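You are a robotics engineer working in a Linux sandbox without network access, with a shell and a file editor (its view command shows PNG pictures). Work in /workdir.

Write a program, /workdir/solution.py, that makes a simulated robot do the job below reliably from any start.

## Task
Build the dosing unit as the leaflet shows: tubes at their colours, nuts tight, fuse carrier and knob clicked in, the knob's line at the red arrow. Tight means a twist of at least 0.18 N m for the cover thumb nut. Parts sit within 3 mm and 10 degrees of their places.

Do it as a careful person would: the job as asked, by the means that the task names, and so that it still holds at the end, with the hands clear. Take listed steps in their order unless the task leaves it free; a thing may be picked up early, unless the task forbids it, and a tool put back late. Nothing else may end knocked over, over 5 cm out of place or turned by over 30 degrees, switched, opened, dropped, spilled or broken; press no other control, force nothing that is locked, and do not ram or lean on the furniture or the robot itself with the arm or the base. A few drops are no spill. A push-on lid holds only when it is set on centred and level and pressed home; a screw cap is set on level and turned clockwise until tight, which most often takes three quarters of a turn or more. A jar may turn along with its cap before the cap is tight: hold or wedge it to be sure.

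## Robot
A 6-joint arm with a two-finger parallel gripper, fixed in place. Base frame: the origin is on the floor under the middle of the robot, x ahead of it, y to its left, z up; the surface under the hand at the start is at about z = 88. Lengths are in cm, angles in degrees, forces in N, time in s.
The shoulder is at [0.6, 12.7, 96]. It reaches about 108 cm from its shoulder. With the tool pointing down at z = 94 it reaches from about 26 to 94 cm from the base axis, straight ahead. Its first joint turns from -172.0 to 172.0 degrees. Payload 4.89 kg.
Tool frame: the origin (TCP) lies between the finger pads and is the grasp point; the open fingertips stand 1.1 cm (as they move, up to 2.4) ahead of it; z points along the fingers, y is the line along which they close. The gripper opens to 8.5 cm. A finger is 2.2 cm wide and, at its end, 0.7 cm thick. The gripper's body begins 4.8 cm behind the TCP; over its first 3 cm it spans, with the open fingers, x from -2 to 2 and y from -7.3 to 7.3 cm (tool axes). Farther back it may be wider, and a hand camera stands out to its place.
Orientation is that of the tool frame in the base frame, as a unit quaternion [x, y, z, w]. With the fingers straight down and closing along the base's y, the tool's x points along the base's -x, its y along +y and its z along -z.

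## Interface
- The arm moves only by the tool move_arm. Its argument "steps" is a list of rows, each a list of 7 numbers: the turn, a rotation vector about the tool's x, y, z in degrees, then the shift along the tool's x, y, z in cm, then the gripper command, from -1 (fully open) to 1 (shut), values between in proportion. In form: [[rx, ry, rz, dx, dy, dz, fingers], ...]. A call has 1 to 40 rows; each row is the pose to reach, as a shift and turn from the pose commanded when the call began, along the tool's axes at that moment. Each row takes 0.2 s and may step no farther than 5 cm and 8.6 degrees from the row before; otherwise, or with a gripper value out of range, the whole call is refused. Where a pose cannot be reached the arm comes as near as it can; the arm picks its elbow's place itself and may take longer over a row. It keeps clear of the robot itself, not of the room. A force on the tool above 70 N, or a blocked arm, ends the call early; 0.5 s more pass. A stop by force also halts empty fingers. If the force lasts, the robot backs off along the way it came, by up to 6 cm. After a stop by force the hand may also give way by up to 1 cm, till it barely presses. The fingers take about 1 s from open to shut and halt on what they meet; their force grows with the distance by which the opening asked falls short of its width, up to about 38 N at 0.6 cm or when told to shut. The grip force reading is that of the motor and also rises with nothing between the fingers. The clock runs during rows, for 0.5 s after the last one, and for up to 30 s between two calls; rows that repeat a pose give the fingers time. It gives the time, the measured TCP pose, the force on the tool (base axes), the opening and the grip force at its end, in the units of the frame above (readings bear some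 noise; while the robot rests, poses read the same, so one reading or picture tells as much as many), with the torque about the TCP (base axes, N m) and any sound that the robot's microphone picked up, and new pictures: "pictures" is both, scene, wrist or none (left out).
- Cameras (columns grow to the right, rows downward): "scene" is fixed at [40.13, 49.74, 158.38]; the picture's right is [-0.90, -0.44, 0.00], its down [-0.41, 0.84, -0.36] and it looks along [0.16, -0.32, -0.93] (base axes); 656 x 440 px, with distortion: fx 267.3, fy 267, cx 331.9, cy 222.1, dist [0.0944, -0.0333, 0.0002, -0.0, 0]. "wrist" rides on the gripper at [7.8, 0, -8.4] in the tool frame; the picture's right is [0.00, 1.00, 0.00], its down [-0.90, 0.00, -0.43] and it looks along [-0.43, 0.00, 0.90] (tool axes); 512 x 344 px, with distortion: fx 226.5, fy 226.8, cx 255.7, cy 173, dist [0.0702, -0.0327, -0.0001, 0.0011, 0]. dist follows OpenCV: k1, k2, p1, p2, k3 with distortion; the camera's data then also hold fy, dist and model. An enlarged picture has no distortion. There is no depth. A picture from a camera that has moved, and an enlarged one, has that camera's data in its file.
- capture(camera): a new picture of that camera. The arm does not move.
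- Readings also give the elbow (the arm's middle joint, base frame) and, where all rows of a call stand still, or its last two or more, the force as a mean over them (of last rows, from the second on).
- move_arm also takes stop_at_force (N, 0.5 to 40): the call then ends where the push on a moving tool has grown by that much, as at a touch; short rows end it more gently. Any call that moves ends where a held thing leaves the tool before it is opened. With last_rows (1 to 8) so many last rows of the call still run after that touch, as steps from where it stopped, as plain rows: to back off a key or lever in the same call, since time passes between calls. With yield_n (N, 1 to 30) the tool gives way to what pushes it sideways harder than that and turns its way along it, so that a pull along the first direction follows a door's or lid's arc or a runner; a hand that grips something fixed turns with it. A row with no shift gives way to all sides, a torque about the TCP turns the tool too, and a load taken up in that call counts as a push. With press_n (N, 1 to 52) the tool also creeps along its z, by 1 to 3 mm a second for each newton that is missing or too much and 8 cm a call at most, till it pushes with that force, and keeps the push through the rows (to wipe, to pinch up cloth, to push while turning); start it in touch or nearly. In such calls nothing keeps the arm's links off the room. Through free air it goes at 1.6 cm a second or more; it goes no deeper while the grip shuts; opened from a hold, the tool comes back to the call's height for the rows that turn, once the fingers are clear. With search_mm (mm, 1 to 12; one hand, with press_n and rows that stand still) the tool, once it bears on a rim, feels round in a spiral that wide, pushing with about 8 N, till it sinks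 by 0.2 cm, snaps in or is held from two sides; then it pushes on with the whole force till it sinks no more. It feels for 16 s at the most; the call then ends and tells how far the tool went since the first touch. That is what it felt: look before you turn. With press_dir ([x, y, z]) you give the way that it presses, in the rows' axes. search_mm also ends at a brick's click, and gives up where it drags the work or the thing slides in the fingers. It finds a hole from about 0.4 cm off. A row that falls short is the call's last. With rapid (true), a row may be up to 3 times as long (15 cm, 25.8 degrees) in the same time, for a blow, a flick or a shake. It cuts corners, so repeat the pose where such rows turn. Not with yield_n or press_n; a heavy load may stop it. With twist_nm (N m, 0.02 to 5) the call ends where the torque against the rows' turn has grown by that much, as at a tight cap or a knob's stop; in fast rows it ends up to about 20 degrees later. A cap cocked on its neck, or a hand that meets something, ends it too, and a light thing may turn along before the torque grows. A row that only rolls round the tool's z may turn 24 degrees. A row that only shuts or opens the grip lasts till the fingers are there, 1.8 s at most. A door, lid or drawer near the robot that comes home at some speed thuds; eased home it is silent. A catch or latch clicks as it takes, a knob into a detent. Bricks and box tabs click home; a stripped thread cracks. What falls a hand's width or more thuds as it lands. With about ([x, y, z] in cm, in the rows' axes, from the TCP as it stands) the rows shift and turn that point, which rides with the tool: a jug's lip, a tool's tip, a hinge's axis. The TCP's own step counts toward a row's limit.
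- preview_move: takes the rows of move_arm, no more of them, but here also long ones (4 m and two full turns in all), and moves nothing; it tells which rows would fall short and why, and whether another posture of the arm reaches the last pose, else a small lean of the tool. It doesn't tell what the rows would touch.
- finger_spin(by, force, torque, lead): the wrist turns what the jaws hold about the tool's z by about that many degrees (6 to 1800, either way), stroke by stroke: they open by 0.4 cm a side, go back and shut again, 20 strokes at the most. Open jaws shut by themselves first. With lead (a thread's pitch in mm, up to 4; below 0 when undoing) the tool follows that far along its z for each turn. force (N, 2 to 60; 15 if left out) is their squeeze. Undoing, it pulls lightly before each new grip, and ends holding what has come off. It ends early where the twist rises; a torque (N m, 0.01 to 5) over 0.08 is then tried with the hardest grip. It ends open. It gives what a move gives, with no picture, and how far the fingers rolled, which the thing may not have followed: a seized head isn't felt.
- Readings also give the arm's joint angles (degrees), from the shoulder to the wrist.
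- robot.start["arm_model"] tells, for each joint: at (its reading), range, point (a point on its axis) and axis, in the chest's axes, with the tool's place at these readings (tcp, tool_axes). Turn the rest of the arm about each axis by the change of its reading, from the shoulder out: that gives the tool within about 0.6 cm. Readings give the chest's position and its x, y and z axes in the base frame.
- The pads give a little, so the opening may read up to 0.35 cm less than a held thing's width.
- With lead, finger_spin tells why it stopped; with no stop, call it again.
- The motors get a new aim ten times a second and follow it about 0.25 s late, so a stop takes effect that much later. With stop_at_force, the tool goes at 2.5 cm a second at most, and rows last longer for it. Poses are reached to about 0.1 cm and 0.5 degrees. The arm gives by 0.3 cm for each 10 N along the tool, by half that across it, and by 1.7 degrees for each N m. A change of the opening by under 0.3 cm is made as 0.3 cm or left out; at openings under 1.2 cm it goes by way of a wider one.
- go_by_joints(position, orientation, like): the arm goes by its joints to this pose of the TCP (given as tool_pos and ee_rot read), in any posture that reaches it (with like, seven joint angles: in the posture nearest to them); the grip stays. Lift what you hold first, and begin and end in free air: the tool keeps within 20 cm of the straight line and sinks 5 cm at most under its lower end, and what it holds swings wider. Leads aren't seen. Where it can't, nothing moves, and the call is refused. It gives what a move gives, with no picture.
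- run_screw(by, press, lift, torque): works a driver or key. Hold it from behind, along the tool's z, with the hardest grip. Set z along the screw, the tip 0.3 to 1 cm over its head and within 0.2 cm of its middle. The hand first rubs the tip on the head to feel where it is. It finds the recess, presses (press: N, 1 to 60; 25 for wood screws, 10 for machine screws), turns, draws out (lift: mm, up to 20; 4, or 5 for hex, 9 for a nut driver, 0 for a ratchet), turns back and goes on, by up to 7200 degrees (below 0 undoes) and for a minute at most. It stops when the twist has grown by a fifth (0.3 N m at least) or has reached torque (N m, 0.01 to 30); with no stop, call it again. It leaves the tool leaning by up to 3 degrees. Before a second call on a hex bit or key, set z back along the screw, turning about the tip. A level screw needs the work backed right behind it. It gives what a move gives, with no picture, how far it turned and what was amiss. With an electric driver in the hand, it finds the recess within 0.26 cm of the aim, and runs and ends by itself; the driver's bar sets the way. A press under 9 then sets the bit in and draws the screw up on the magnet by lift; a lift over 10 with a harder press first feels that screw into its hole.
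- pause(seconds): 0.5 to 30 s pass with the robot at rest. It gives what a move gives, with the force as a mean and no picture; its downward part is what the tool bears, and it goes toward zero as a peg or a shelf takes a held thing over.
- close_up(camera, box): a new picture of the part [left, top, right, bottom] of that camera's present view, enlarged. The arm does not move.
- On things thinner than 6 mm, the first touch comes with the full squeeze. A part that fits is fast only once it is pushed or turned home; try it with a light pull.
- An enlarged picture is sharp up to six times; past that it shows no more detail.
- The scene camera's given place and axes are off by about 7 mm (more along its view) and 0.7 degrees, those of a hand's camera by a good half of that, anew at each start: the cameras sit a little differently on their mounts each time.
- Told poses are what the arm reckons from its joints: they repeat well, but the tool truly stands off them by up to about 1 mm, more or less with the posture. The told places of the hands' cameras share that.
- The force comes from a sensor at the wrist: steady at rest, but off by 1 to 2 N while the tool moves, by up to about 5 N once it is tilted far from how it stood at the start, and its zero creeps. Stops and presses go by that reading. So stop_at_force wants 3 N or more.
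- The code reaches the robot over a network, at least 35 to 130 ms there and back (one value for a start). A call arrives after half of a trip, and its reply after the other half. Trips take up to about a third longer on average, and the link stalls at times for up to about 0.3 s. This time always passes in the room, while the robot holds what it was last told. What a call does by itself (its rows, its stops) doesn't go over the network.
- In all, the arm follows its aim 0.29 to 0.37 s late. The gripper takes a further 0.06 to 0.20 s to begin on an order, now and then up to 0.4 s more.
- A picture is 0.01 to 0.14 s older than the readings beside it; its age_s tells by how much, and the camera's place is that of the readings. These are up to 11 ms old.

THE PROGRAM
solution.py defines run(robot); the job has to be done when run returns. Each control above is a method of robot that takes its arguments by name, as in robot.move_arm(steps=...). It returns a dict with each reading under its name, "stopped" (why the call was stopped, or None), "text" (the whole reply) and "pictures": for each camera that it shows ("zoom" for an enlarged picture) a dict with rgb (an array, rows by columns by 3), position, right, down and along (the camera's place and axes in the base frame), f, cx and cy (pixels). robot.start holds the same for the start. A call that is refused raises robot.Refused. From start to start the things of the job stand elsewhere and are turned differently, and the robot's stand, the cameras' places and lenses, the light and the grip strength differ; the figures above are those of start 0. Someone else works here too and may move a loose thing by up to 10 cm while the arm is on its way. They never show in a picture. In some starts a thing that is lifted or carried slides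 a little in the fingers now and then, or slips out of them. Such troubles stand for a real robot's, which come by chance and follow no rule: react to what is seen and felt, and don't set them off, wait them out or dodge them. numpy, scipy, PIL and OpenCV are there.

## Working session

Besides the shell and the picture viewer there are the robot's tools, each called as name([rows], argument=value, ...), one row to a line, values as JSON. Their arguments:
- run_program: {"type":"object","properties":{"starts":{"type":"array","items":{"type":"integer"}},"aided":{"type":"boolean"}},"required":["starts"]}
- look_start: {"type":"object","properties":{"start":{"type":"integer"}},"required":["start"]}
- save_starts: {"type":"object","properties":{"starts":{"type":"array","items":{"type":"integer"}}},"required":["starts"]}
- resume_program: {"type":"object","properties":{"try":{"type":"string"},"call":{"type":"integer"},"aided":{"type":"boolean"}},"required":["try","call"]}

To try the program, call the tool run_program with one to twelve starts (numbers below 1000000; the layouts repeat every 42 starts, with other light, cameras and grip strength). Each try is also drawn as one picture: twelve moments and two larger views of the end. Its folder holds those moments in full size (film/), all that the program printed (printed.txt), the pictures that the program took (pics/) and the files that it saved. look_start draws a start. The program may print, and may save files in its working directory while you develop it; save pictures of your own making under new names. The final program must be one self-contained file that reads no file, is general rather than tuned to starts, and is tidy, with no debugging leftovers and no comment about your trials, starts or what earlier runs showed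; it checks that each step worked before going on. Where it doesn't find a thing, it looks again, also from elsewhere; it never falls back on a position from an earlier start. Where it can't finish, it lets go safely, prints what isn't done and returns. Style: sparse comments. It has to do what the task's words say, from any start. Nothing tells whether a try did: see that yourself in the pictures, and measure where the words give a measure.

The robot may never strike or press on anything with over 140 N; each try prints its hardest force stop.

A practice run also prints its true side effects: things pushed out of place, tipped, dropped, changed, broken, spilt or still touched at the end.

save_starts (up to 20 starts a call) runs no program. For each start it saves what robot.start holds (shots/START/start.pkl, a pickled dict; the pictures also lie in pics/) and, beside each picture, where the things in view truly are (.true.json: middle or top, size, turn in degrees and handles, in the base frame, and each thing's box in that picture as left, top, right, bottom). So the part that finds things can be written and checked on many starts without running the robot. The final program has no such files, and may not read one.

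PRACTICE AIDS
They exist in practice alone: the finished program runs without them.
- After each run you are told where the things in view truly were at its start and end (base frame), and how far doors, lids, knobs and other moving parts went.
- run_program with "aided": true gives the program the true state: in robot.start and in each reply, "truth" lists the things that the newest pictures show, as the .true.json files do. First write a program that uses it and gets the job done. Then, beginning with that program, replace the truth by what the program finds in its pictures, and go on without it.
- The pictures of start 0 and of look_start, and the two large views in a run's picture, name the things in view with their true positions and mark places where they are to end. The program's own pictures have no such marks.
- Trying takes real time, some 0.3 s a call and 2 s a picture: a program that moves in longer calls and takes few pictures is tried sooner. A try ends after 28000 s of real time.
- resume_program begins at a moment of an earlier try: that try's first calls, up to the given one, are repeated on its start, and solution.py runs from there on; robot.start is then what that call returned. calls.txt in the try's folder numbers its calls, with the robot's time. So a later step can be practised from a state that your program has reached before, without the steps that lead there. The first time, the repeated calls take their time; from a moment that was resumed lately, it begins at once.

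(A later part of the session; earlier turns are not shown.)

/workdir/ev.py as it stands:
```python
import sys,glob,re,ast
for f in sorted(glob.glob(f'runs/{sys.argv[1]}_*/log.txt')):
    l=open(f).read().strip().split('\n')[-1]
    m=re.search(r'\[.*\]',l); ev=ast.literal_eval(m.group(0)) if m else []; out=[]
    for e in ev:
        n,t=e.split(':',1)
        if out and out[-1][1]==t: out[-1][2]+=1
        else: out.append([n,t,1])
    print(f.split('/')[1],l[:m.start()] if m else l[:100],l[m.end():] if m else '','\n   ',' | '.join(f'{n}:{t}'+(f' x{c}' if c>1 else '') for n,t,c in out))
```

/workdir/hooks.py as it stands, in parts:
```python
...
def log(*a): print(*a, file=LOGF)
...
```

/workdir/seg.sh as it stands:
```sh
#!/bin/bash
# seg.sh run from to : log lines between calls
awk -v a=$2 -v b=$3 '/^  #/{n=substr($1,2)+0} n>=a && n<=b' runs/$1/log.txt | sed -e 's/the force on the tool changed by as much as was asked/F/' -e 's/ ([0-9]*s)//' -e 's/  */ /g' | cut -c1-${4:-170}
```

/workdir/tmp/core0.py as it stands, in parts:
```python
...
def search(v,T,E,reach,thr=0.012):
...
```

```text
start 167: the program ran to its end; ended at 799 s after 432 calls; force stops 0; side effects: none; picture: runs/022_start167/film.png
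truly, at the start (base frame, cm): pump rotor middle [51.1, 74.4, 90.2], turned -131.0 degrees; pump roller middle [31.6, 59.6, 90.0], turned -45.0 degrees; pump roller middle [35.1, 63.1, 90.0], turned -45.0 degrees; detergent tube cartridge middle [40.2, 84.2, 90.0], turned -135.0 degrees; pump cover middle [63.0, 17.1, 89.5], turned 179.0 degrees; pump rotor middle [61.5, 63.6, 90.2], turned 55.0 degrees; pump roller middle [46.2, 76.2, 90.0], turned 140.0 degrees; pump roller middle [49.4, 70.0, 90.0], turned 6.0 degrees; softener tube cartridge middle [21.0, 58.7, 88.8], turned -148.0 degrees; pump cover middle [85.1, 25.4, 90.0], turned 50.0 degrees; pump rotor middle [72.5, 48.6, 90.2], turned -170.0 degrees; pump roller middle [43.0, 74.4, 90.0], turned -178.0 degrees; pump roller middle [54.7, 62.8, 90.0], turned -81.0 degrees; bleach tube cartridge middle [32.5, 76.4, 90.0], turned -135.0 degrees; pump cover middle [92.6, 40.1, 89.8], turned -87.0 degrees; cover thumb nut middle [73.0, 36.6, 89.9], turned -45.0 degrees
truly, at the end (base frame, cm): pump roller middle [44.5, 56.9, 95.3], turned 160.0 degrees; pump roller middle [61.2, 40.3, 95.3], turned -66.0 degrees; detergent tube cartridge middle [44.6, 57.1, 95.6], turned -46.0 degrees; pump cover middle [54.6, 50.4, 97.4], turned -45.0 degrees; pump rotor middle [54.1, 49.8, 95.1], turned 134.0 degrees; pump roller middle [55.4, 51.1, 95.3], turned 137.0 degrees; pump roller middle [47.1, 59.4, 95.3], turned 4.0 degrees; softener tube cartridge middle [53.0, 48.7, 95.6], turned -45.0 degrees; pump cover middle [46.2, 58.7, 97.4], turned -45.0 degrees; pump rotor middle [45.8, 58.2, 95.1], turned 134.0 degrees; pump roller middle [52.8, 48.6, 95.3], turned -97.0 degrees; bleach tube cartridge middle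 [61.4, 40.4, 95.6], turned -45.0 degrees; pump cover middle [63.0, 41.9, 97.4], turned -45.0 degrees; cover thumb nut middle [49.0, 61.4, 97.6], turned 170.0 degrees; cover thumb nut middle [83.9, 44.8, 89.9], turned 142.0 degrees; dose knob middle [76.4, 53.4, 90.0], turned -46.0 degrees
                                                                                                                                                                                                                                                                                                                                                                                                                                                                                                                                                                                                                                                                                                                                                                                                                                                                                                                                                                                                                                                                                                                                                                                                                                                                                                                                                                                                                                                                                                                                                                                                                                                                                                                                                                                                                                                                                                                                                                                                                                                                                                                                                                                             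                                                                                                                                                                                                                                                                                                                                                                Stuck('a nut did not come tight') 15 0

start 128: the program ran to its end; ended at 1137 s after 563 calls; force stops 0; side effects: none; picture: runs/022_start128/film.png
truly, at the start (base frame, cm): pump rotor middle [59.4, 61.1, 90.2], turned 78.0 degrees; pump roller middle [31.6, 52.5, 90.0], turned -45.0 degrees; pump roller middle [36.9, 57.4, 90.0], turned 22.0 degrees; detergent tube cartridge middle [40.2, 77.1, 90.0], turned -135.0 degrees; pump cover middle [72.7, 9.9, 90.0], turned 136.0 degrees; pump rotor middle [62.5, 53.7, 90.2], turned -28.0 degrees; pump roller middle [49.3, 69.4, 90.0], turned -37.0 degrees; pump roller middle [39.5, 60.5, 90.0], turned 31.0 degrees; softener tube cartridge middle [18.5, 52.2, 88.8], turned 163.0 degrees; pump cover middle [82.0, 19.5, 90.0], turned -150.0 degrees; pump rotor middle [72.8, 49.8, 90.2], turned 138.0 degrees; pump roller middle [54.5, 55.6, 90.0], turned 145.0 degrees; pump roller middle [49.7, 60.2, 90.0], turned -134.0 degrees; bleach tube cartridge middle [32.5, 69.4, 90.0], turned -135.0 degrees; pump cover middle [90.0, 30.8, 90.0], turned 135.0 degrees; cover thumb nut middle [71.2, 25.7, 89.9], turned 141.0 degrees
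truly, at the end (base frame, cm): pump rotor middle [54.1, 42.8, 95.1], turned 135.0 degrees; pump roller middle [47.0, 52.3, 95.3], turned 161.0 degrees; pump roller middle [61.2, 33.1, 95.3], turned 19.0 degrees; detergent tube cartridge middle [44.7, 50.0, 95.6], turned -45.0 degrees; pump cover middle [46.2, 51.6, 97.4], turned -45.0 degrees; pump rotor middle [62.5, 34.4, 95.1], turned -45.0 degrees; pump roller middle [52.8, 41.5, 95.3], turned -49.0 degrees; pump roller middle [55.3, 44.1, 95.3], turned 15.0 degrees; softener tube cartridge middle [53.0, 41.7, 95.6], turned -45.0 degrees; pump cover middle [54.6, 43.3, 97.4], turned -45.0 degrees; pump rotor middle [45.7, 51.1, 95.1], turned 134.0 degrees; pump roller middle [44.5, 49.8, 95.3], turned 143.0 degrees; pump roller middle [63.7, 35.7, 95.3], turned -136.0 degrees; bleach tube cartridge middle [61.3, 33.3, 95.6], turned -45.0 degrees; pump cover middle [62.9, 34.9, 97.4], turned -45.0 degrees; cover thumb nut middle [57.3, 46.0, 97.6], turned 159.0 degrees
                                                                                                                                                                                                                                                                                                                                                                                                                                                                                                                                                                                                                                                                                                                                                                                                                                                                                                                                                                                                                                                                                                                                                                                                                                                                                                                                                                                                             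                                                                                                                                                                                                                                                                                                                                                                                                                                                                                                                                                                                                                                                                                                                                                                                                                                                                                                                                                                                                                                                                                                                                                                             DONE 20 2

start 139: the program ran to its end; ended at 735 s after 399 calls; force stops 0; side effects: none; picture: runs/022_start139/film.png
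truly, at the start (base frame, cm): pump rotor middle [73.0, -36.2, 90.2], turned -47.0 degrees; pump roller middle [69.1, -21.2, 90.0], turned -48.0 degrees; pump roller middle [69.0, -42.9, 90.0], turned -163.0 degrees; detergent tube cartridge middle [91.3, -26.1, 90.0], turned 135.0 degrees; pump cover middle [21.1, -53.7, 89.6], turned 69.0 degrees; pump rotor middle [69.8, -50.7, 90.2], turned 38.0 degrees; pump roller middle [80.6, -36.9, 90.0], turned 5.0 degrees; pump roller middle [73.7, -25.0, 90.0], turned -119.0 degrees; softener tube cartridge middle [75.7, -10.6, 90.0], turned 135.0 degrees; pump cover middle [36.2, -65.6, 90.0], turned -45.0 degrees; pump rotor middle [55.7, -54.9, 90.2], turned 131.0 degrees; pump roller middle [64.5, -46.3, 90.0], turned 70.0 degrees; pump roller middle [79.5, -30.9, 90.0], turned 60.0 degrees; bleach tube cartridge middle [83.5, -18.3, 90.0], turned 135.0 degrees; pump cover middle [43.5, -72.9, 90.0], turned -45.0 degrees; cover thumb nut middle [43.3, -61.5, 89.9], turned 132.0 degrees
truly, at the end (base frame, cm): pump rotor middle [56.9, -40.0, 95.1], turned -136.0 degrees; pump roller middle [49.8, -49.5, 95.3], turned -25.0 degrees; pump roller middle [64.0, -30.4, 95.3], turned -165.0 degrees; detergent tube cartridge middle [64.2, -30.5, 95.6], turned -135.0 degrees; pump cover middle [49.0, -48.8, 97.4], turned -135.0 degrees; pump rotor middle [65.3, -31.6, 95.1], turned 44.0 degrees; pump roller middle [66.5, -32.9, 95.3], turned 5.0 degrees; pump roller middle [55.6, -38.6, 95.3], turned -121.0 degrees; softener tube cartridge middle [55.8, -38.9, 95.6], turned -135.0 degrees; pump cover middle [57.4, -40.4, 97.4], turned -135.0 degrees; pump rotor middle [48.5, -48.3, 95.1], turned -135.0 degrees;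 pump roller middle [58.2, -41.3, 95.3], turned 43.0 degrees; bleach tube cartridge middle [47.5, -47.2, 95.6], turned -136.0 degrees; pump cover middle [65.8, -32.1, 97.4], turned -135.0 degrees; cover thumb nut middle [43.3, -61.5, 89.9], turned 132.0 degrees; cover thumb nut middle [68.5, -34.9, 97.6], turned -125.0 degrees
                                                                                                                                                                                                                                                                                                                                                                                                                                                                                                                                                                                                                                                                                                                                                                                                                                                                                                                                                                                                                                                                                                                                                                                                                                                                                                                                                                                                                                                                                                                                                                                                                                                                                                                                                                                                                                                                                                                                                                                                                                                                                                                                                       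                                                                                                                                                                                                                                                                                                                                                                                                      Stuck('a nut did not come tight') 15 3

start 151: the program ran to its end; ended at 1084 s after 557 calls; force stops 0; side effects: none; picture: runs/022_start151/film.png
truly, at the start (base frame, cm): pump rotor middle [40.5, -62.6, 90.2], turned 155.0 degrees; pump roller middle [14.7, -48.5, 88.8], turned 48.0 degrees; pump roller middle [45.3, -67.5, 90.0], turned -41.0 degrees; detergent tube cartridge middle [66.5, -43.8, 90.0], turned 135.0 degrees; pump cover middle [4.2, -76.0, 90.0], turned -45.0 degrees; pump rotor middle [50.1, -61.6, 90.2], turned 133.0 degrees; pump roller middle [47.3, -55.8, 90.0], turned 139.0 degrees; pump roller middle [52.8, -55.0, 90.0], turned 22.0 degrees; softener tube cartridge middle [39.3, -26.2, 88.8], turned -139.0 degrees; pump cover middle [11.4, -83.3, 90.0], turned -45.0 degrees; pump rotor middle [33.5, -69.9, 90.2], turned 133.0 degrees; pump roller middle [58.0, -52.1, 90.0], turned -106.0 degrees; pump roller middle [46.8, -43.3, 90.0], turned -113.0 degrees; bleach tube cartridge middle [58.7, -36.0, 90.0], turned 135.0 degrees; pump cover middle [18.4, -92.8, 90.0], turned -41.0 degrees; cover thumb nut middle [18.9, -76.6, 89.9], turned -135.0 degrees
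truly, at the end (base frame, cm): pump rotor middle [23.8, -66.0, 95.1], turned 47.0 degrees; pump roller middle [33.4, -58.9, 95.3], turned 66.0 degrees; pump roller middle [39.2, -48.0, 95.3], turned -40.0 degrees; detergent tube cartridge middle [39.4, -48.2, 95.6], turned -135.0 degrees; pump cover middle [41.0, -49.7, 97.4], turned -135.0 degrees; pump rotor middle [40.5, -49.3, 95.1], turned 45.0 degrees; pump roller middle [41.8, -50.6, 95.3], turned 138.0 degrees; pump roller middle [25.1, -67.2, 95.3], turned 11.0 degrees; softener tube cartridge middle [31.1, -56.5, 95.6], turned -135.0 degrees; pump cover middle [32.6, -58.2, 97.4], turned -134.0 degrees; pump rotor middle [32.1, -57.6, 95.1], turned 45.0 degrees; pump roller middle [30.9, -56.3, 95.3], turned -121.0 degrees; pump roller middle [22.5, -64.8, 95.3], turned 171.0 degrees; bleach tube cartridge middle [22.7, -64.8, 95.6], turned -135.0 degrees; pump cover middle [24.2, -66.4, 97.4], turned -135.0 degrees; cover thumb nut middle [43.7, -52.5, 97.6], turned -130.0 degrees
                                                                                                                                                                                                                                                                                                                                                                                                                                                                                                                                                                                                                                                                                                                                                                                                                                                                                                                                                                                                                                                                                                                                                                                                                                                                                                                                                                                         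                                                                                                                                                                                                                                                                                                                                                                                                                                                                                                                                                                                                                                                                                                                                                                                                                                                                                                                                                                                                                                                                                                                                                                                                 DONE 20 5

start 162: the program ran to its end; ended at 682 s after 391 calls; force stops 0; side effects: none; picture: runs/022_start162/film.png
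truly, at the start (base frame, cm): pump rotor middle [57.5, 60.6, 90.2], turned -9.0 degrees; pump roller middle [47.8, 30.8, 88.8], turned 172.0 degrees; pump roller middle [56.8, 68.8, 90.0], turned 57.0 degrees; detergent tube cartridge middle [43.8, 80.7, 90.0], turned -135.0 degrees; pump cover middle [71.5, 12.8, 89.7], turned -153.0 degrees; pump rotor middle [64.8, 62.6, 90.2], turned 54.0 degrees; pump roller middle [39.2, 59.9, 90.0], turned -115.0 degrees; pump roller middle [46.0, 70.7, 90.0], turned -90.0 degrees; softener tube cartridge middle [27.7, 52.0, 88.8], turned -75.0 degrees; pump cover middle [83.3, 25.6, 90.0], turned 45.0 degrees; pump rotor middle [70.8, 56.4, 90.2], turned -44.0 degrees; pump roller middle [61.0, 56.3, 90.0], turned 130.0 degrees; pump roller middle [41.9, 67.5, 90.0], turned 153.0 degrees; bleach tube cartridge middle [36.0, 72.9, 90.0], turned -135.0 degrees; pump cover middle [95.0, 37.7, 89.9], turned -39.0 degrees; cover thumb nut middle [76.4, 29.8, 89.9], turned -39.0 degrees
truly, at the end (base frame, cm): pump rotor middle [57.6, 46.3, 95.1], turned -45.0 degrees; pump roller middle [50.5, 55.9, 95.3], turned -23.0 degrees; pump roller middle [58.9, 47.6, 95.3], turned 42.0 degrees; detergent tube cartridge middle [48.1, 53.6, 95.6], turned -45.0 degrees; pump cover middle [58.1, 46.8, 97.4], turned -45.0 degrees; pump roller middle [56.3, 45.0, 95.3], turned -107.0 degrees; softener tube cartridge middle [56.5, 45.2, 95.6], turned -45.0 degrees; pump cover middle [49.8, 55.2, 97.4], turned -45.0 degrees; pump rotor middle [49.3, 54.6, 95.1], turned -45.0 degrees; pump roller middle [48.0, 53.4, 95.3], turned 129.0 degrees; bleach tube cartridge middle [64.8, 36.8, 95.6], turned -45.0 degrees; pump cover middle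 [66.5, 38.4, 97.4], turned -45.0 degrees; cover thumb nut middle [52.5, 57.9, 98.1], turned 8.0 degrees; cover thumb nut middle [84.8, 41.2, 89.9], turned -45.0 degrees; dose knob middle [81.5, 48.2, 90.0], turned -26.0 degrees; dosing unit case middle [55.7, 44.4, 93.6], turned -45.0 degrees
                                                                                                                                                                                                                                                                                                                                                                                                                                                                                                                                                                                                                                                                                                                                                                                                                                                                                                                                                                                                                                                                                                                                                                                                                                                                                                                                                                                                                                                                                                                                                                                                                                                                                                                                                                                                                                                                                                                                                                                                                                                                                                                                                                                         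                                                                                                                                                                                                                                                                                                                                                                    Stuck('a nut did not come tight') 15 1

start 148: the program ran to its end; ended at 1014 s after 536 calls; force stops 0; side effects: none; picture: runs/022_start148/film.png
truly, at the start (base frame, cm): pump rotor middle [80.8, 13.1, 90.2], turned 40.0 degrees; pump roller middle [57.5, 24.0, 90.0], turned -168.0 degrees; pump roller middle [64.5, 24.8, 90.0], turned -90.0 degrees; detergent tube cartridge middle [83.0, 36.1, 90.0], turned -180.0 degrees; pump cover middle [59.8, -35.9, 90.0], turned -82.0 degrees; pump rotor middle [78.3, 6.9, 90.2], turned 35.0 degrees; pump roller middle [78.3, 2.1, 90.0], turned 79.0 degrees; pump roller middle [73.3, 28.0, 90.0], turned 141.0 degrees; softener tube cartridge middle [61.0, 36.1, 90.0], turned -180.0 degrees; pump cover middle [73.5, -35.9, 90.0], turned -146.0 degrees; pump rotor middle [79.1, -6.0, 90.2], turned -11.0 degrees; pump roller middle [81.5, 23.2, 90.0], turned -76.0 degrees; pump roller middle [83.8, 44.8, 88.8], turned 162.0 degrees; bleach tube cartridge middle [72.0, 36.1, 90.0], turned -180.0 degrees; pump cover middle [87.5, -35.7, 90.1], turned 22.0 degrees; cover thumb nut middle [72.5, -20.8, 89.9], turned -90.0 degrees
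truly, at the end (base frame, cm): pump rotor middle [68.5, -9.8, 95.1], turned 90.0 degrees; pump roller middle [66.7, 2.0, 95.3], turned -167.0 degrees; pump roller middle [66.7, 13.8, 95.3], turned -92.0 degrees; detergent tube cartridge middle [66.9, 13.8, 95.6], turned -90.0 degrees; pump cover middle [69.2, 13.9, 97.4], turned -91.0 degrees; pump rotor middle [68.5, 2.0, 95.1], turned 90.0 degrees; pump roller middle [70.3, -9.8, 95.3], turned 32.0 degrees; pump roller middle [70.2, 2.0, 95.3], turned 142.0 degrees; softener tube cartridge middle [66.9, 2.1, 95.6], turned -90.0 degrees; pump cover middle [69.2, 2.0, 97.4], turned -90.0 degrees; pump rotor middle [68.5, 13.8, 95.1], turned -89.0 degrees; pump roller middle [70.3, 13.8, 95.3], turned -75.0 degrees; pump roller middle [66.7, -9.8, 95.3], turned -171.0 degrees; bleach tube cartridge middle [66.9, -9.8, 95.6], turned -90.0 degrees; pump cover middle [69.2, -9.8, 97.4], turned -90.0 degrees; cover thumb nut middle [73.0, 2.0, 97.6], turned -82.0 degrees
                                                                                                                                                                                                                                                                                                                                                                                                                                                                                                                                                                                                                                                                                                                                                                                                                                                                                                                                                                                                                                                                                                                                                                                                                                                                                                                                                                                                                   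                                                                                                                                                                                                                                                                                                                                                                                                                                                                                                                                                                                                                                                                                                                                                                                                                                                                                                                                                                                                                                                                                                                                                                       DONE 20 1

start 143: the program ran to its end; ended at 957 s after 527 calls; force stops 0; side effects: none; picture: runs/022_start143/film.png
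truly, at the start (base frame, cm): pump rotor middle [83.1, 19.1, 90.2], turned 165.0 degrees; pump roller middle [52.5, 24.4, 88.8], turned 155.0 degrees; pump roller middle [81.0, 3.9, 90.0], turned 8.0 degrees; detergent tube cartridge middle [83.0, 36.1, 90.0], turned -180.0 degrees; pump cover middle [58.3, -29.0, 90.0], turned 88.0 degrees; pump rotor middle [74.4, 25.0, 90.2], turned 76.0 degrees; pump roller middle [78.6, 8.3, 90.0], turned -170.0 degrees; pump roller middle [78.0, 15.3, 90.0], turned 68.0 degrees; softener tube cartridge middle [61.0, 36.1, 90.0], turned -180.0 degrees; pump cover middle [72.0, -30.8, 90.0], turned 0.0 degrees; pump rotor middle [80.3, -2.1, 90.2], turned -158.0 degrees; pump roller middle [83.5, 10.4, 90.0], turned 136.0 degrees; pump roller middle [84.5, 24.8, 90.0], turned -90.0 degrees; bleach tube cartridge middle [72.0, 36.1, 90.0], turned -180.0 degrees; pump cover middle [88.5, -29.6, 89.9], turned -106.0 degrees; cover thumb nut middle [72.5, -20.8, 89.9], turned -90.0 degrees
truly, at the end (base frame, cm): pump rotor middle [68.5, -9.8, 95.1], turned 90.0 degrees; pump roller middle [70.2, 2.0, 95.3], turned 141.0 degrees; pump roller middle [70.3, -9.8, 95.3], turned 23.0 degrees; detergent tube cartridge middle [67.0, 13.8, 95.6], turned -90.0 degrees; pump cover middle [69.2, 13.8, 97.4], turned -90.0 degrees; pump rotor middle [68.5, 13.8, 95.1], turned 90.0 degrees; pump roller middle [66.7, 13.8, 95.3], turned -153.0 degrees; pump roller middle [66.7, -9.8, 95.3], turned 116.0 degrees; softener tube cartridge middle [66.9, 2.1, 95.6], turned -90.0 degrees; pump cover middle [69.2, 2.0, 97.4], turned -90.0 degrees; pump rotor middle [68.5, 2.0, 95.1], turned -90.0 degrees; pump roller middle [70.3, 13.8, 95.3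], turned 136.0 degrees; pump roller middle [66.7, 2.0, 95.3], turned -105.0 degrees; bleach tube cartridge middle [66.9, -9.8, 95.6], turned -90.0 degrees; pump cover middle [69.2, -9.8, 97.4], turned -90.0 degrees; cover thumb nut middle [73.0, -9.8, 97.6], turned -99.0 degrees
                                                                                                                                                                                                                                                                                                                                                                                                                                                                                                                                                                                                                                                                                                                                                                                                                                                                                                                                                                                                                                                                                                                                                                                                                                                                                                                                                                                                                                                                                                                                                                                                                                                                                                                                                                                                                                                                                                                                                                                                                                                                                                                                                                                                       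                                                                                                                                                                                                                                                                                                                                                                                   DONE 20 2
```

```bash
cd /workdir; python3 ev.py 022 | cut -c1-420; tail -25 runs/022_start134/log.txt | cut -c1-220
```

```text
022_start128 END DONE 20   real 2442 cpu 132 
    255:cover: the fingers did not close on it | 276:cover: it is no longer there
022_start134 END ValueError('max() iterable argument is empty') 9   real 687 cpu 77 
    101:rotor: it is no longer there
022_start138 END DONE 20   real 2325 cpu 110 
    254:yellow tube slid 0.4/-0 | 512:fuse: it is no longer there
022_start139 END Stuck('a nut did not come tight') 15   real 1464 cpu 106 
    79:rotor: it left the fingers | 247:blue tube slid 0.5/0 | 285:yellow tube slid 0.4/-0
022_start143 END DONE 20   real 2174 cpu 104 
    253:yellow tube slid 0.3/1 | 270:cover slid 0.7/-0
022_start147 END DONE 20   real 2316 cpu 134 
    71:rotor: it is no longer there | 130:rotor slid 0.1/-4
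022_start148 END DONE 20   real 2294 cpu 120 
    63:rotor: it is no longer there
022_start151 END DONE 20   real 2439 cpu 117 
    63:: the arm was stopped on its way | 133:roller: it is no longer there | 232:blue tube slid 0.4/1 | 246:pink tube: it left the fingers | 296:cover slid 0.4/0
022_start152 END DONE 20   real 2479 cpu 128 
    157:roller slid 0.4/3 | 176:roller slid 0.3/1 | 256:yellow tube slid 0.6/0 | 287:cover: it left the fingers
022_start153 END DONE 20   real 2267 cpu 113 
    176:roller: it is no longer there | 309:cover slid 1.4/15
022_start162 END Stuck('a nut did not come tight') 15   real 1388 cpu 97 
    94:rotor: it is no longer there
022_start167 END Stuck('a nut did not come tight') 15   real 1629 cpu 121 
    
  #219 (4s) t366 steps=3 [ -1.68 -11.77   3.6 ] y178 l2 j162 F[0.4, 0.7, -0.9] M0.02 w2.37 g0.0 
  #220 (1s) t367 steps=3 [ -1.7  -11.79   7.61] y178 l2 j162 F[0.2, 0.5, -1.4] M-0.01 w2.37 g0.0 
  #221 (2s) t369 steps=1 [ -1.7  -11.79   7.6 ] y178 l2 j162 F[0.0, 0.6, -1.3] M0.0 w8.51 g0.0 
unit [ 0.05  0.03 -0.01] 0.86
seated 222 roller [ 0.04  0.05  0.08 -0.08  0.53 -0.58] 0.89
===== blue tube [ 0.  11.8  0.8] call 222 real 686 cpu 77
plan 1.8 w1.4 [14.5  37.72 -3.6 ] yaw-180 lean10 tip [-5.14  0.1   0.66] -> [ 0.  11.8  0.8] yaw0.0 tilt0.0
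, line 1570, in <lambda>
    setattr(cls, f.__name__, lambda self, *a, **k: f(self, lambda *b, **c: old(self, *b, **c), *a, **k))
                                                                           ~~~^^^^^^^^^^^^^^^
  File "solution.py", line 1471, in install
    pose = self.attempt(kind, seat)
  File "solution.py", line 1451, in attempt
    plan = self.approach(kind, [seat @ turn('z', a) for a in fitting.turns])
  File "solution.py", line 1286, in approach
    self.travel(above, self.relief().opening(above, plan.opening, widest))
    ~~~~~~~~~~~^^^^^^^^^^^^^^^^^^^^^^^^^^^^^^^^^^^^^^^^^^^^^^^^^^^^^^^^^^^
  File "solution.py", line 1244, in travel
    path = self.relief().route(self.arm.pose, goal, load)
  File "solution.py", line 990, in route
    path = max(ways, key=lambda way: way[0])[1]
           ~~~^^^^^^^^^^^^^^^^^^^^^^^^^^^^^^
ValueError: max() iterable argument is empty

END ValueError('max() iterable argument is empty') 9 ['101:rotor: it is no longer there'] real 687 cpu 77
```

```bash
cd /workdir && for s in 167; do awk '/===== nut/{f=1} f' runs/022_start$s/log.txt | cut -c1-210 | sed 's/ ([0-9]*s) t[0-9]*//' | head -75; done
```

```text
===== nut [ 4.56 11.8   2.9 ] call 349 real 1095 cpu 120
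plan 0.8 w2.5 [  9.84 -22.79  -3.9 ] yaw97 lean0 tip [-0.    0.    0.35] -> [ 4.56 11.8   2.9 ] yaw20.0 tilt0.0
  #350 steps=8 [  9.82 -22.78   3.84] y97 l0 j-122 F[-0.1, 0.1, 0.0] M0.02 w5.52 g0.0 
  #351 steps=2 stop_a=10 [  9.82 -22.75   1.92] y97 l0 j-122 F[0.4, 0.3, 0.5] M0.02 w5.52 g0.1 
examine 352 nut [  9.8 -22.8  -3.9] [  9.88 -22.8   -4.81] yaw-2.7 tilt0.0 0.92
plan 0.8 w2.5 [  9.88 -22.8   -3.91] yaw97 lean0 tip [-0.    0.    0.35] -> [ 4.56 11.8   2.9 ] yaw20.0 tilt0.0
  #353 steps=4 stop_a=10 [  9.82 -22.75   1.93] y97 l0 j-122 F[0.3, 0.0, 0.4] M0.01 w3.52 g0.0 
  #354 steps=1 stop_a=8 [  9.89 -22.79  -2.12] y97 l0 j-122 F[0.4, 0.2, 0.3] M-0.01 w3.52 g0.1 
  #355 steps=3 [  9.89 -22.79  -2.1 ] y97 l0 j-122 F[0.8, 0.0, 0.7] M0.0 w2.48 g37.4 
  #356 steps=3 [  9.92 -22.81   1.89] y97 l0 j-122 F[0.2, -0.1, -0.3] M0.0 w2.48 g38.2 
  #357 steps=13 [ 4.55 11.83  8.87] y120 l0 j-120 F[0.7, -0.3, 0.0] M0.01 w2.48 g38.0 
  #358 steps=2 stop_a=10 [ 4.56 11.79  7.46] y120 l0 j-120 F[0.2, 0.1, 0.1] M0.02 w2.48 g38.0 
hold 359 nut [-0.03 -0.03  0.    0.1   0.46  0.3 ] 0.87
unit [-0.   -0.05 -0.  ] 0.83
  #360 steps=1 [ 4.57 11.68  7.45] y120 l0 j-120 F[0.2, 0.5, 0.0] M0.02 w2.48 g37.6 
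  #361 steps=9 stop_a=6 [ 4.59 11.72  6.19] y120 l1 j-121 F[0.5, 0.2, 0.4] M0.02 w2.48 g37.7 stopped in row 7: the force on the tool changed by as much as was asked
lowered 0.58
  #362 steps=1 [ 4.59 11.72  6.19] y120 l1 j-121 F[0.3, 0.0, 0.4] M0.02 w3.36 g0.1 
  #363 steps=1 [ 4.47 11.77  6.21] y120 l0 j-120 F[0.3, 0.2, -0.1] M0.0 w3.36 g0.0 
  #364 steps=4 [ 4.5  11.72  6.18] y168 l0 j-168 F[0.2, 0.0, -0.4] M0.03 w3.36 g0.0 
  #365 steps=16 twist_=0.08 [ 4.52 11.81  6.11] y-168 l0 j168 F[-2.6, 2.5, 0.4] M0.03 w2.53 g37.6 
  #366 steps=1 [ 4.55 11.69  6.11] y-168 l0 j168 F[0.2, -0.1, -0.2] M0.01 w3.39 g0.0 
  #367 steps=1 [ 4.55 11.69  6.11] y-168 l0 j168 F[0.1, -0.1, -0.1] M0.01 w3.39 g0.0 
  #368 steps=16 [ 4.58 11.7   6.09] y168 l0 j-168 F[0.3, 0.0, 0.1] M0.01 w3.39 g0.0 
  #369 steps=16 twist_=0.08 [ 4.57 11.8   6.01] y-168 l0 j168 F[-2.9, 2.3, -0.4] M0.03 w2.53 g37.4 
  #370 steps=1 [ 4.57 11.7   6.02] y-168 l0 j168 F[0.3, 0.1, 0.0] M0.02 w3.39 g0.0 
  #371 steps=1 [ 4.57 11.72  6.02] y-168 l0 j168 F[0.0, 0.0, 0.1] M0.03 w3.39 g0.1 
  #372 steps=16 [ 4.57 11.75  6.05] y168 l0 j-168 F[0.2, 0.1, -0.2] M0.01 w3.39 g0.1 
  #373 steps=16 twist_=0.08 [ 4.59 11.81  5.98] y-168 l0 j168 F[-2.1, 1.5, 0.1] M0.04 w2.48 g38.1 
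  #374 steps=1 [ 4.58 11.71  5.97] y-168 l0 j168 F[0.6, 0.0, -0.3] M-0.01 w3.36 g0.0 
  #375 steps=1 [ 4.58 11.71  5.97] y-168 l0 j168 F[0.4, 0.0, -0.6] M-0.01 w3.36 g0.0 
  #376 steps=16 [ 4.55 11.72  5.96] y168 l0 j-168 F[0.4, 0.1, -0.3] M0.02 w3.36 g0.1 
  #377 steps=16 twist_=0.08 [ 4.58 11.79  5.89] y-168 l0 j168 F[-2.3, 1.8, 0.0] M0.04 w2.43 g37.3 
  #378 steps=1 [ 4.6  11.69  5.91] y-168 l0 j168 F[0.2, 0.2, -0.5] M0.01 w3.44 g0.0 
  #379 steps=1 [ 4.6  11.69  5.91] y-168 l0 j168 F[0.4, 0.1, -0.4] M0.01 w3.44 g0.0 
  #380 steps=16 [ 4.59 11.74  5.91] y168 l0 j-168 F[0.4, -0.2, -0.1] M0.03 w3.44 g0.1 
  #381 steps=16 twist_=0.08 [ 4.6  11.83  5.84] y-168 l0 j168 F[-0.1, 4.1, 0.1] M0.05 w2.48 g37.9 
  #382 steps=1 [ 4.59 11.84  5.84] y-169 l0 j168 F[0.5, 0.0, -0.4] M0.04 w3.36 g0.1 
  #383 steps=1 [ 4.51 11.71  5.82] y-169 l0 j168 F[0.4, -0.5, -0.3] M0.03 w3.36 g0.1 
  #384 steps=16 [ 4.54 11.72  5.85] y168 l0 j-168 F[0.2, 0.0, -0.1] M0.01 w3.36 g0.0 
  #385 steps=16 twist_=0.08 [ 4.56 11.77  5.83] y2 l0 j-2 F[-0.1, 0.5, -0.1] M0.03 w2.53 g37.7 stopped in row 10: the torque grew by the amount asked
  #386 steps=2 [ 4.56 11.77  5.83] y3 l0 j-4 F[0.6, 0.0, -0.4] M0.01 w3.39 g0.1 
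  #387 second=0.5 [ 4.56 11.77  5.83] y3 l0 j-4 F[0.7, 0.0, -0.1] M0.0 w3.39 g0.0 
  #388 second=0.5 [ 4.56 11.77  5.83] y3 l0 j-4 F[0.4, 0.2, 0.0] M0.01 w3.39 g0.0 
  #389 second=0.5 [ 4.56 11.77  5.83] y3 l0 j-4 F[0.6, 0.1, -0.1] M0.0 w3.39 g0.0 
  #390 second=0.5 [ 4.56 11.77  5.83] y3 l0 j-4 F[0.7, -0.1, -0.2] M0.0 w3.39 g0.0 
  #391 steps=3 [ 4.56 11.77  5.84] y0 l0 j-0 F[0.1, -0.2, 0.1] M0.04 w2.53 g38.2 
  #392 steps=3 [ 4.56 11.77  5.83] y-2 l0 j2 F[0.6, 0.1, -0.4] M0.05 w2.53 g37.9 
  #393 steps=3 [ 4.56 11.77  5.83] y-6 l0 j5 F[0.2, 0.0, 0.0] M0.03 w2.53 g38.2 
  #394 steps=3 [ 4.56 11.77  5.83] y-9 l0 j8 F[0.2, -0.1, 0.1] M0.05 w2.53 g38.0 
  #395 steps=3 [ 4.56 11.77  5.83] y-12 l0 j11 F[0.1, -0.6, -0.1] M0.02 w2.53 g37.5 
  #396 steps=3 [ 4.56 11.77  5.83] y-15 l0 j14 F[0.7, 0.1, -0.4] M0.03 w2.53 g37.8 
  #397 steps=3 [ 4.56 11.77  5.83] y-18 l0 j18 F[0.4, -0.5, -0.1] M0.04 w2.53 g38.1 
  #398 steps=3 [ 4.56 11.77  5.83] y-21 l0 j21 F[0.3, -0.2, 0.2] M0.04 w2.53 g38.1 
  #399 steps=3 [ 4.56 11.77  5.83] y-23 l0 j23 F[0.1, 0.0, -0.1] M0.02 w2.53 g38.0 
  #400 steps=3 [ 4.56 11.77  5.83] y-26 l0 j26 F[0.6, -0.5, -0.4] M0.04 w2.53 g38.4 
  #401 steps=3 [ 4.56 11.77  5.83] y-29 l0 j29 F[0.6, -0.3, 0.2] M0.03 w2.53 g37.9 
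  #402 steps=3 [ 4.56 11.77  5.83] y-32 l0 j32 F[0.5, -0.4, -0.5] M0.01 w2.53 g37.5 
  #403 steps=3 [ 4.56 11.77  5.83] y-35 l0 j35 F[0.4, -0.5, -0.2] M0.03 w2.53 g37.4 
  #404 steps=3 [ 4.56 11.77  5.82] y-39 l0 j39 F[0.8, 0.1, 0.0] M0.02 w2.53 g37.3 
  #405 steps=3 [ 4.56 11.77  5.82] y-41 l0 j41 F[0.2, -0.3, 0.0] M0.04 w2.53 g38.1 
  #406 steps=3 [ 4.56 11.77  5.82] y-44 l0 j44 F[0.5, -0.3, -0.2] M0.03 w2.53 g37.3 
  #407 steps=3 [ 4.56 11.77  5.82] y-47 l0 j47 F[0.5, -0.1, 0.1] M0.02 w2.53 g37.9 
  #408 steps=3 [ 4.56 11.77  5.82] y-50 l0 j50 F[0.2, -0.2, 0.0] M0.01 w2.53 g37.8 
  #409 steps=3 [ 4.56 11.77  5.82] y-53 l0 j53 F[0.5, -0.4, -0.5] M0.04 w2.53 g38.2 
  #410 steps=3 [ 4.56 11.77  5.82] y-56 l0 j56 F[0.6, -0.2, 0.0] M0.02 w2.53 g37.9 
  #411 steps=3 [ 4.56 11.77  5.82] y-60 l0 j59 F[0.7, 0.1, -0.4] M0.03 w2.53 g37.7 
  #412 steps=3 [ 4.56 11.77  5.82] y-63 l0 j62 F[0.3, -0.4, 0.2] M0.04 w2.53 g37.7 
  #413 steps=3 [ 4.56 11.77  5.82] y-65 l0 j65 F[0.3, -0.1, 0.1] M0.04 w2.53 g37.8 
  #414 steps=3 [ 4.56 11.77  5.82] y-69 l0 j68 F[0.3, -0.3, 0.0] M0.04 w2.53 g38.3 
  #415 steps=3 [ 4.56 11.77  5.81] y-72 l0 j72 F[0.2, -0.3, 0.1] M0.02 w2.53 g37.9 
  #416 steps=3 [ 4.55 11.78  5.81] y-75 l0 j75 F[0.6, 0.0, -0.1] M0.01 w2.53 g37.8 
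  #417 steps=3 [ 4.55 11.78  5.81] y-77 l0 j77 F[0.1, -0.5, 0.2] M0.04 w2.53 g38.0 
  #418 steps=3 [ 4.55 11.78  5.81] y-80 l0 j80 F[0.4, -0.2, 0.0] M0.03 w2.53 g37.4 
  #419 steps=3 [ 4.55 11.78  5.81] y-84 l0 j83 F[0.7, -0.1, 0.0] M0.02 w2.53 g37.7 
```

```bash
cd /workdir && cat > nutlog.py <<'EOF'
import sys,glob,re
for f in sorted(glob.glob(f'runs/{sys.argv[1]}*/log.txt')):
    L=open(f).read().split('===== ')
    for b in L:
        if not b.startswith('nut'): continue
        out=[]; fine=[]
        for l in b.split('\n'):
            if l.startswith('lowered'): out.append('L'+l.split()[1])
            m=re.search(r'#(\d+).*?\[\s*([-\d.]+)\s+([-\d.]+)\s+([-\d.]+)\s*\] y\S+ l\d+ j(\S+) F\[(.*?)\] M(\S+) w(\S+) g(\S+)',l)
            if not m: continue
            F=eval(m[6])
            if 'twist_' in l: out.append(f'{float(m[4]):.2f}/{float(m[7]):.2f}/{(F[0]**2+F[1]**2)**.5:.0f}N'+(f'!j{m[5]}' if 'stopped' in l else '')); fine=[]
            elif float(m[9])>20 and any('/' in o for o in out): fine.append(int(round(100*float(m[7]))))
        print(f.split('start')[1][:-8],*out,'|',*fine)
EOF
python3 nutlog.py 022
```

```text
128 L0.62 6.13/0.04/2N 6.05/0.00/1N 5.98/0.03/1N 5.88/0.01/1N 5.83/-0.01/0N 5.75/0.01/1N 5.72/-0.12/1N!j-25 | 9 13 17 20 16 16 19 25 30
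128 L0.8 6.58/0.00/1N 6.59/0.01/0N 6.52/0.02/1N 6.41/0.01/1N 6.36/0.02/1N 6.27/0.01/1N 6.22/-0.12/1N!j-20 | 10 10 16 20 29 25
128 L0.59 6.21/-0.02/2N 6.16/0.01/1N 6.08/0.00/1N 6.01/0.02/2N 5.88/0.01/1N 5.83/-0.02/1N 5.82/-0.03/1N!j-21 | 6 9 13 19 20 20 21 24 31
138 L0.62 6.13/0.01/0N 6.02/0.00/1N 5.96/0.01/1N 5.86/0.00/3N 5.78/0.00/4N 5.73/0.01/3N 5.69/-0.08/1N!j-28 | 8 13 13 14 16 23 23 29
138 L0.57 6.12/0.00/1N 6.07/0.00/1N 5.97/0.00/0N 5.92/0.01/1N 5.81/0.01/1N 5.74/-0.01/0N 5.71/-0.12/1N!j-27 | 7 16 19 17 28
138 L-0.01 L0.6 6.15/0.00/0N 6.04/0.02/0N 5.97/0.01/1N 5.85/0.01/1N 5.80/0.01/1N 5.74/0.02/1N 5.73/-0.04/4N!j-28 | 3 4 12 14 10 22 23 25 30
139 L0.58 6.17/0.07/3N 6.12/0.06/2N 6.02/0.07/0N 5.97/0.07/0N 5.89/0.07/0N 5.78/0.08/0N 5.75/-0.02/1N!j-32 | 15 13 22 21 24 25 37
143 L0.58 6.15/0.03/3N 6.08/0.03/4N 6.04/0.03/4N 5.93/0.03/3N 5.85/0.03/3N 5.77/0.02/1N 5.74/-0.11/1N!j-25 | 7 18 24 17 27 20 18 11 20 29
143 L0.6 6.24/0.03/1N 6.12/0.03/0N 6.03/0.03/1N 5.93/0.03/1N 5.82/0.02/1N 5.75/-0.02/0N 5.73/-0.07/1N!j-32 | 4 3 18 21 21 25 26
143 L0.6 6.13/0.01/0N 6.06/0.03/0N 5.97/0.01/0N 5.87/0.00/1N 5.81/0.02/1N 5.76/0.02/1N 5.73/-0.07/0N!j-24 | 7 15 6 21 26 17 17 18 28 30
147 L0.59 6.11/0.06/0N 6.02/0.07/0N 5.98/0.05/1N 5.93/0.05/1N 5.83/0.06/1N 5.75/0.03/1N 5.67/-0.04/1N!j-27 | 5 12 13 18 23 22 23 33
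147 L0.6 6.22/0.06/0N 6.12/0.04/0N 6.07/0.03/1N 6.01/0.05/1N 5.92/0.05/0N 5.83/0.08/3N 5.78/-0.08/0N!j-28 | 14 11 12 19 20 22 30 27
147 L0.01 L0.58 6.10/0.01/1N 6.05/0.03/1N 5.99/0.03/1N 5.91/0.03/3N 5.85/0.04/1N 5.76/0.06/1N 5.74/-0.18/1N!j-25 | 24 29 35
148 L0.59 6.09/0.02/0N 5.98/0.02/1N 5.92/0.03/3N 5.84/0.00/3N 5.75/0.00/0N 5.71/0.02/3N 5.68/-0.07/1N!j-31 | 4 7 17 12 21 23 25 33
148 L0.61 6.15/0.02/3N 6.06/0.04/0N 5.97/0.01/1N 5.85/0.01/0N 5.77/0.01/1N 5.70/0.01/1N 5.66/-0.07/2N!j-25 | 10 13 13 16 20 23 26 29
148 L0.57 6.15/0.02/1N 6.10/0.02/0N 6.04/0.02/1N 5.96/0.02/1N 5.89/0.02/1N 5.83/-0.01/0N 5.82/-0.07/2N!j-31 | 4 15 11 21 16 26 30
151 L0.59 6.16/0.01/1N 6.10/0.03/0N 6.00/0.02/1N 5.93/0.02/3N 5.83/0.01/1N 5.73/0.02/1N 5.71/-0.12/1N!j-27 | 3 16 12 24 15 26 25
151 L0.61 6.17/0.03/1N 6.09/0.02/1N 6.02/0.02/1N 5.99/0.02/3N 5.93/0.02/1N 5.85/0.02/1N 5.80/-0.09/2N!j-25 | 9 11 12 17 25 23 33
151 L0.6 6.20/0.03/0N 6.10/0.02/0N 6.01/0.03/1N 5.94/0.03/0N 5.89/0.02/0N 5.80/0.02/1N 5.77/-0.05/2N!j-32 | 4 1 15 14 18 21 28
152 L0.55 6.15/0.00/2N 6.04/0.01/0N 5.97/-0.01/1N 5.91/0.01/3N 5.85/0.00/3N 5.80/0.01/3N 5.74/-0.07/2N!j-35 | 6 3 8 9 20 18 29
152 L0.58 6.14/-0.02/1N 6.04/0.01/0N 5.94/0.00/0N 5.85/0.00/1N 5.80/-0.03/1N 5.75/0.00/0N 5.75/-0.10/1N!j-25 | 5 7 12 9 12 23 22
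152 L0.01 L0.58 6.12/0.00/0N 6.01/0.02/4N 5.93/-0.02/0N 5.85/-0.01/0N 5.76/-0.05/1N 5.68/-0.05/0N 5.67/-0.14/0N!j-29 | 11 9 14 19 23
153 L0.57 6.13/0.02/4N 6.07/0.03/1N 5.98/0.02/3N 5.89/0.00/1N 5.82/0.01/1N 5.81/0.01/1N 5.78/-0.13/1N!j-23 | 13 16 22 22 30
153 L0.6 6.17/0.01/1N 6.10/0.03/0N 6.02/0.01/0N 5.97/0.02/1N 5.88/0.02/1N 5.79/0.01/1N 5.73/-0.23/0N!j-25 | 27 26
153 L-0.03 L0.6 6.20/0.01/0N 6.11/0.01/1N 6.02/0.00/3N 5.95/0.00/0N 5.87/0.01/0N 5.78/0.01/3N 5.76/-0.14/2N!j-21 | 13 18 22 27
162 L0.6 6.15/-0.02/0N!j43 | 3 3 3 3 4 3 3 3 4 3 3 4 4 2 3 3 3 4 2 1 3 3 3 3 4 4 3 2 3 4 4 3 2 3 3 3 3 2 3 3
167 L0.58 6.11/0.03/4N 6.01/0.03/4N 5.98/0.04/3N 5.89/0.04/3N 5.84/0.05/4N 5.83/0.03/1N!j-2 | 4 5 3 5 2 3 4 4 2 4 3 1 3 2 4 3 2 1 4 2 3 4 4 4 2 1 4 3 2 2 3 5 4 7 2 4 5 1 5 2
```

```bash
cd /workdir && grep -l crack runs/*/*.txt | head; ./seg.sh 022_start151 60 66 250; ./seg.sh 022_start128 249 285 200
```

```text
 #63 t68 steps=11 [-20.32 -26.97 12.08] y0 l0 j-64 F[-0.1, -0.1, 0.2] M-0.02 w8.51 g0.1 out of reach, approached as far as the arm can: row 10 (row 10: the arm would meet the robot's body; short by 3.0 cm and 0.0 degrees)
MISHAP 63 the arm was stopped on its way
glance 64 ['cover', 'nut']
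examine 65 cover [ 3.4 -32.9 -4.5] [ 3.73 -33.55 -5.04] yaw90.0 tilt0.3 0.84
examine 66 nut [ 3.1 -23. -3.9] [ 4.01 -22.81 -4.8 ] yaw-2.8 tilt0.0 0.94
===== rotor [ 0. 11.8 0.06] call 66 real 202 cpu 34
plan 1.4 w1.6 [15.45 9.89 -3.46] yaw88 lean0 tip [0. 0. 0.5] -> [ 0. 11.8 0.06] yaw0.0 tilt0.0
 #249 t460 steps=35 [ 2.61 -29.4 4.62] y-144 l0 j107 F[-1.1, 1.0, 0.5] M0.0 w6.16 g0.1 
 #250 t463 steps=8 [ 4.32 -33.29 3.92] y164 l0 j157 F[-0.9, 0.5, 1.2] M0.02 w6.16 g0.2 
 #251 t464 steps=2 stop_a=10 [ 4.3 -33.28 1.97] y165 l0 j157 F[-0.8, 0.7, 1.5] M0.01 w6.16 g0.0 
examine 252 cover [ 3.4 -36.2 -4.6] [ 3.55 -35.51 -4.84] yaw-105.4 tilt0.3 0.82
plan 0.4 w1.2 [ 3.36 -36.18 -4.54] yaw165 lean0 tip [-2.3 -0. 0.5] -> [ 0. 11.8 2.6] yaw0.0 tilt0.0
 #253 t467 steps=4 stop_a=10 [ 4.22 -33.25 2.05] y165 l0 j157 F[-0.5, 0.5, 0.9] M0.01 w2.16 g0.1 
 #254 t470 steps=1 stop_a=8 [ 4.15 -33.26 -1.99] y165 l0 j157 F[-0.4, 0.1, 1.2] M0.01 w2.16 g0.1 
 #255 t471 steps=3 [ 4.15 -33.26 -2. ] y165 l0 j157 F[-0.6, 0.4, 1.2] M0.01 w0.0 g25.5 
MISHAP 255 the fingers did not close on it
 #256 t473 steps=3 [ 4.15 -33.26 -2. ] y165 l0 j157 F[-0.7, 0.4, 1.1] M0.01 w0.59 g0.1 
 #257 t474 steps=3 [ 4.12 -33.25 1.98] y165 l0 j157 F[-0.6, 0.4, 0.6] M0.0 w0.59 g0.0 
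plan 1.2 w1.2 [-10.04 -36.43 -4.55] yaw-89 lean1 tip [-2.3 0. 0.5] -> [ 0. 11.8 2.6] yaw0.0 tilt0.0
 #258 t480 steps=18 [ -6.95 -36.45 2.07] y-89 l0 j43 F[0.2, 1.0, 0.7] M-0.02 w6.21 g0.0 
examine 259 cover [-10. -36.4 -4.5] [ -9.35 -36.39 -4.82] yaw-179.2 tilt0.3 0.78
plan 0.8 w1.2 [-10.05 -36.4 -4.52] yaw-89 lean0 tip [-2.3 0. 0.5] -> [ 0. 11.8 2.6] yaw0.0 tilt0.0
 #260 t482 steps=4 stop_a=10 [ -7.05 -36.34 2.11] y-89 l1 j44 F[0.2, 1.0, 0.3] M0.01 w2.19 g0.0 
 #261 t485 steps=1 stop_a=8 [ -7.05 -36.39 -1.85] y-89 l1 j44 F[0.3, 0.4, 1.5] M0.02 w2.19 g0.1 
 #262 t486 steps=3 [ -7.05 -36.39 -1.85] y-89 l0 j43 F[0.2, 0.6, 1.8] M0.01 w1.19 g31.9 
 #263 t488 steps=3 [ -7. -36.31 2.11] y-89 l0 j43 F[-0.1, 0.4, -0.3] M-0.02 w1.19 g31.9 
 #264 t494 steps=28 [-2.33 11.85 9.04] y90 l0 j-94 F[-0.3, -0.3, 0.3] M0.01 w1.19 g32.2 
 #265 t496 steps=2 stop_a=10 [-2.34 11.86 7.74] y90 l0 j-94 F[0.2, 0.4, 1.4] M0.0 w1.19 g31.8 
hold 266 cover [-0.01 -0.03 0.03 0.04 0.54 0.33] 0.66
unit [ 0.01 -0.01 -0. ] 0.86
 #267 t497 steps=1 [-2.32 11.86 7.74] y90 l0 j-95 F[0.4, 0.7, 1.6] M0.01 w1.19 g31.6 
 #268 t500 steps=10 stop_a=6 [-2.32 11.78 5.57] y90 l0 j-95 F[-0.8, 0.7, 1.0] M0.01 w1.19 g31.8 stopped in row 10: F
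lowered -0.04
 #269 t502 steps=3 [-2.32 11.79 5.57] y90 l0 j-95 F[-0.7, 0.8, 0.6] M-0.01 w1.81 g0.0 
 #270 t503 steps=3 [-2.35 11.82 9.54] y90 l0 j-95 F[-0.3, -0.3, 1.0] M-0.02 w1.81 g0.1 
 #271 t505 steps=1 [-2.35 11.82 9.54] y90 l0 j-95 F[-0.1, -0.1, 0.9] M-0.02 w8.48 g0.1 
unit [ 0.01 -0.01 -0. ] 0.75
seated 272 cover [-0.04 -0.02 -0.01 -0.25 0.06 0.23] 0.78
===== cover [0. 0. 2.6] call 272 real 887 cpu 82
plan 0.6 w1.2 [ 3.36 -36.18 -4.54] yaw165 lean0 tip [-2.3 -0. 0.5] -> [0. 0. 2.6] yaw0.0 tilt0.0
 #273 t514 steps=35 [ 2.95 -25.24 6.6 ] y-144 l0 j110 F[-0.5, 0.2, 1.8] M0.0 w6.21 g0.0 
 #274 t517 steps=8 [ 4.1 -33.29 5.91] y164 l0 j157 F[-0.9, 0.1, 1.4] M0.01 w6.21 g0.1 
 #275 t519 steps=2 stop_a=10 [ 4.1 -33.29 1.99] y165 l0 j157 F[-0.1, -0.2, 1.0] M0.01 w6.21 g0.1 
examine 276 cover [ 3.4 -36.2 -4.5] [ 3.57 -34.73 -4.94] yaw74.6 tilt0.6 0.31
MISHAP 276 it is no longer there
 #277 t522 steps=3 [ 4.1 -33.29 2.01] y165 l0 j157 F[-0.1, -0.1, 0.9] M0.01 w6.8 g0.1 
 #278 t523 steps=3 [ 4.12 -33.27 5.96] y165 l0 j157 F[-0.7, 1.0, 0.5] M-0.02 w6.8 g0.1 
 #279 t530 steps=30 [ 3.32 -36.17 11.97] y0 l0 j-40 F[-1.2, 0.5, 1.2] M0.0 w8.48 g0.1 
glance 280 ['cover']
examine 281 cover [ 4.4 -31.7 -4.5] [ 4.66 -30.87 -4.97] yaw-105.3 tilt0.4 0.90
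plan 0.4 w1.2 [ 4.48 -31.55 -4.67] yaw-15 lean0 tip [-2.3 0. 0.5] -> [0. 0. 2.6] yaw0.0 tilt0.0
 #282 t537 steps=7 [ 5.24 -28.66 1.91] y-15 l0 j-20 F[-0.5, -0.1, 1.3] M0.0 w6.21 g0.0 
examine 283 cover [ 4.5 -31.5 -4.7] [ 4.62 -30.89 -4.82] yaw-105.2 tilt0.1 0.80
anyhow 283 cover [ 4.62 -30.89 -4.83] yaw-105.2 tilt0.1 0.80
plan 0.4 w1.2 [ 4.44 -31.56 -4.53] yaw-15 lean0 tip [-2.3 0. 0.5] -> [0. 0. 2.6] yaw0.0 tilt0.0
 #284 t544 steps=4 stop_a=10 [ 5.22 -28.68 2.07] y-15 l0 j-20 F[-0.2, 0.0, 1.3] M-0.01 w2.19 g0.1 
 #285 t546 steps=1 stop_a=8 [ 5.2 -28.68 -1.94] y-15 l0 j-20 F[-0.9, 0.2, 0.5] M0.0 w2.19 g0.0 
```

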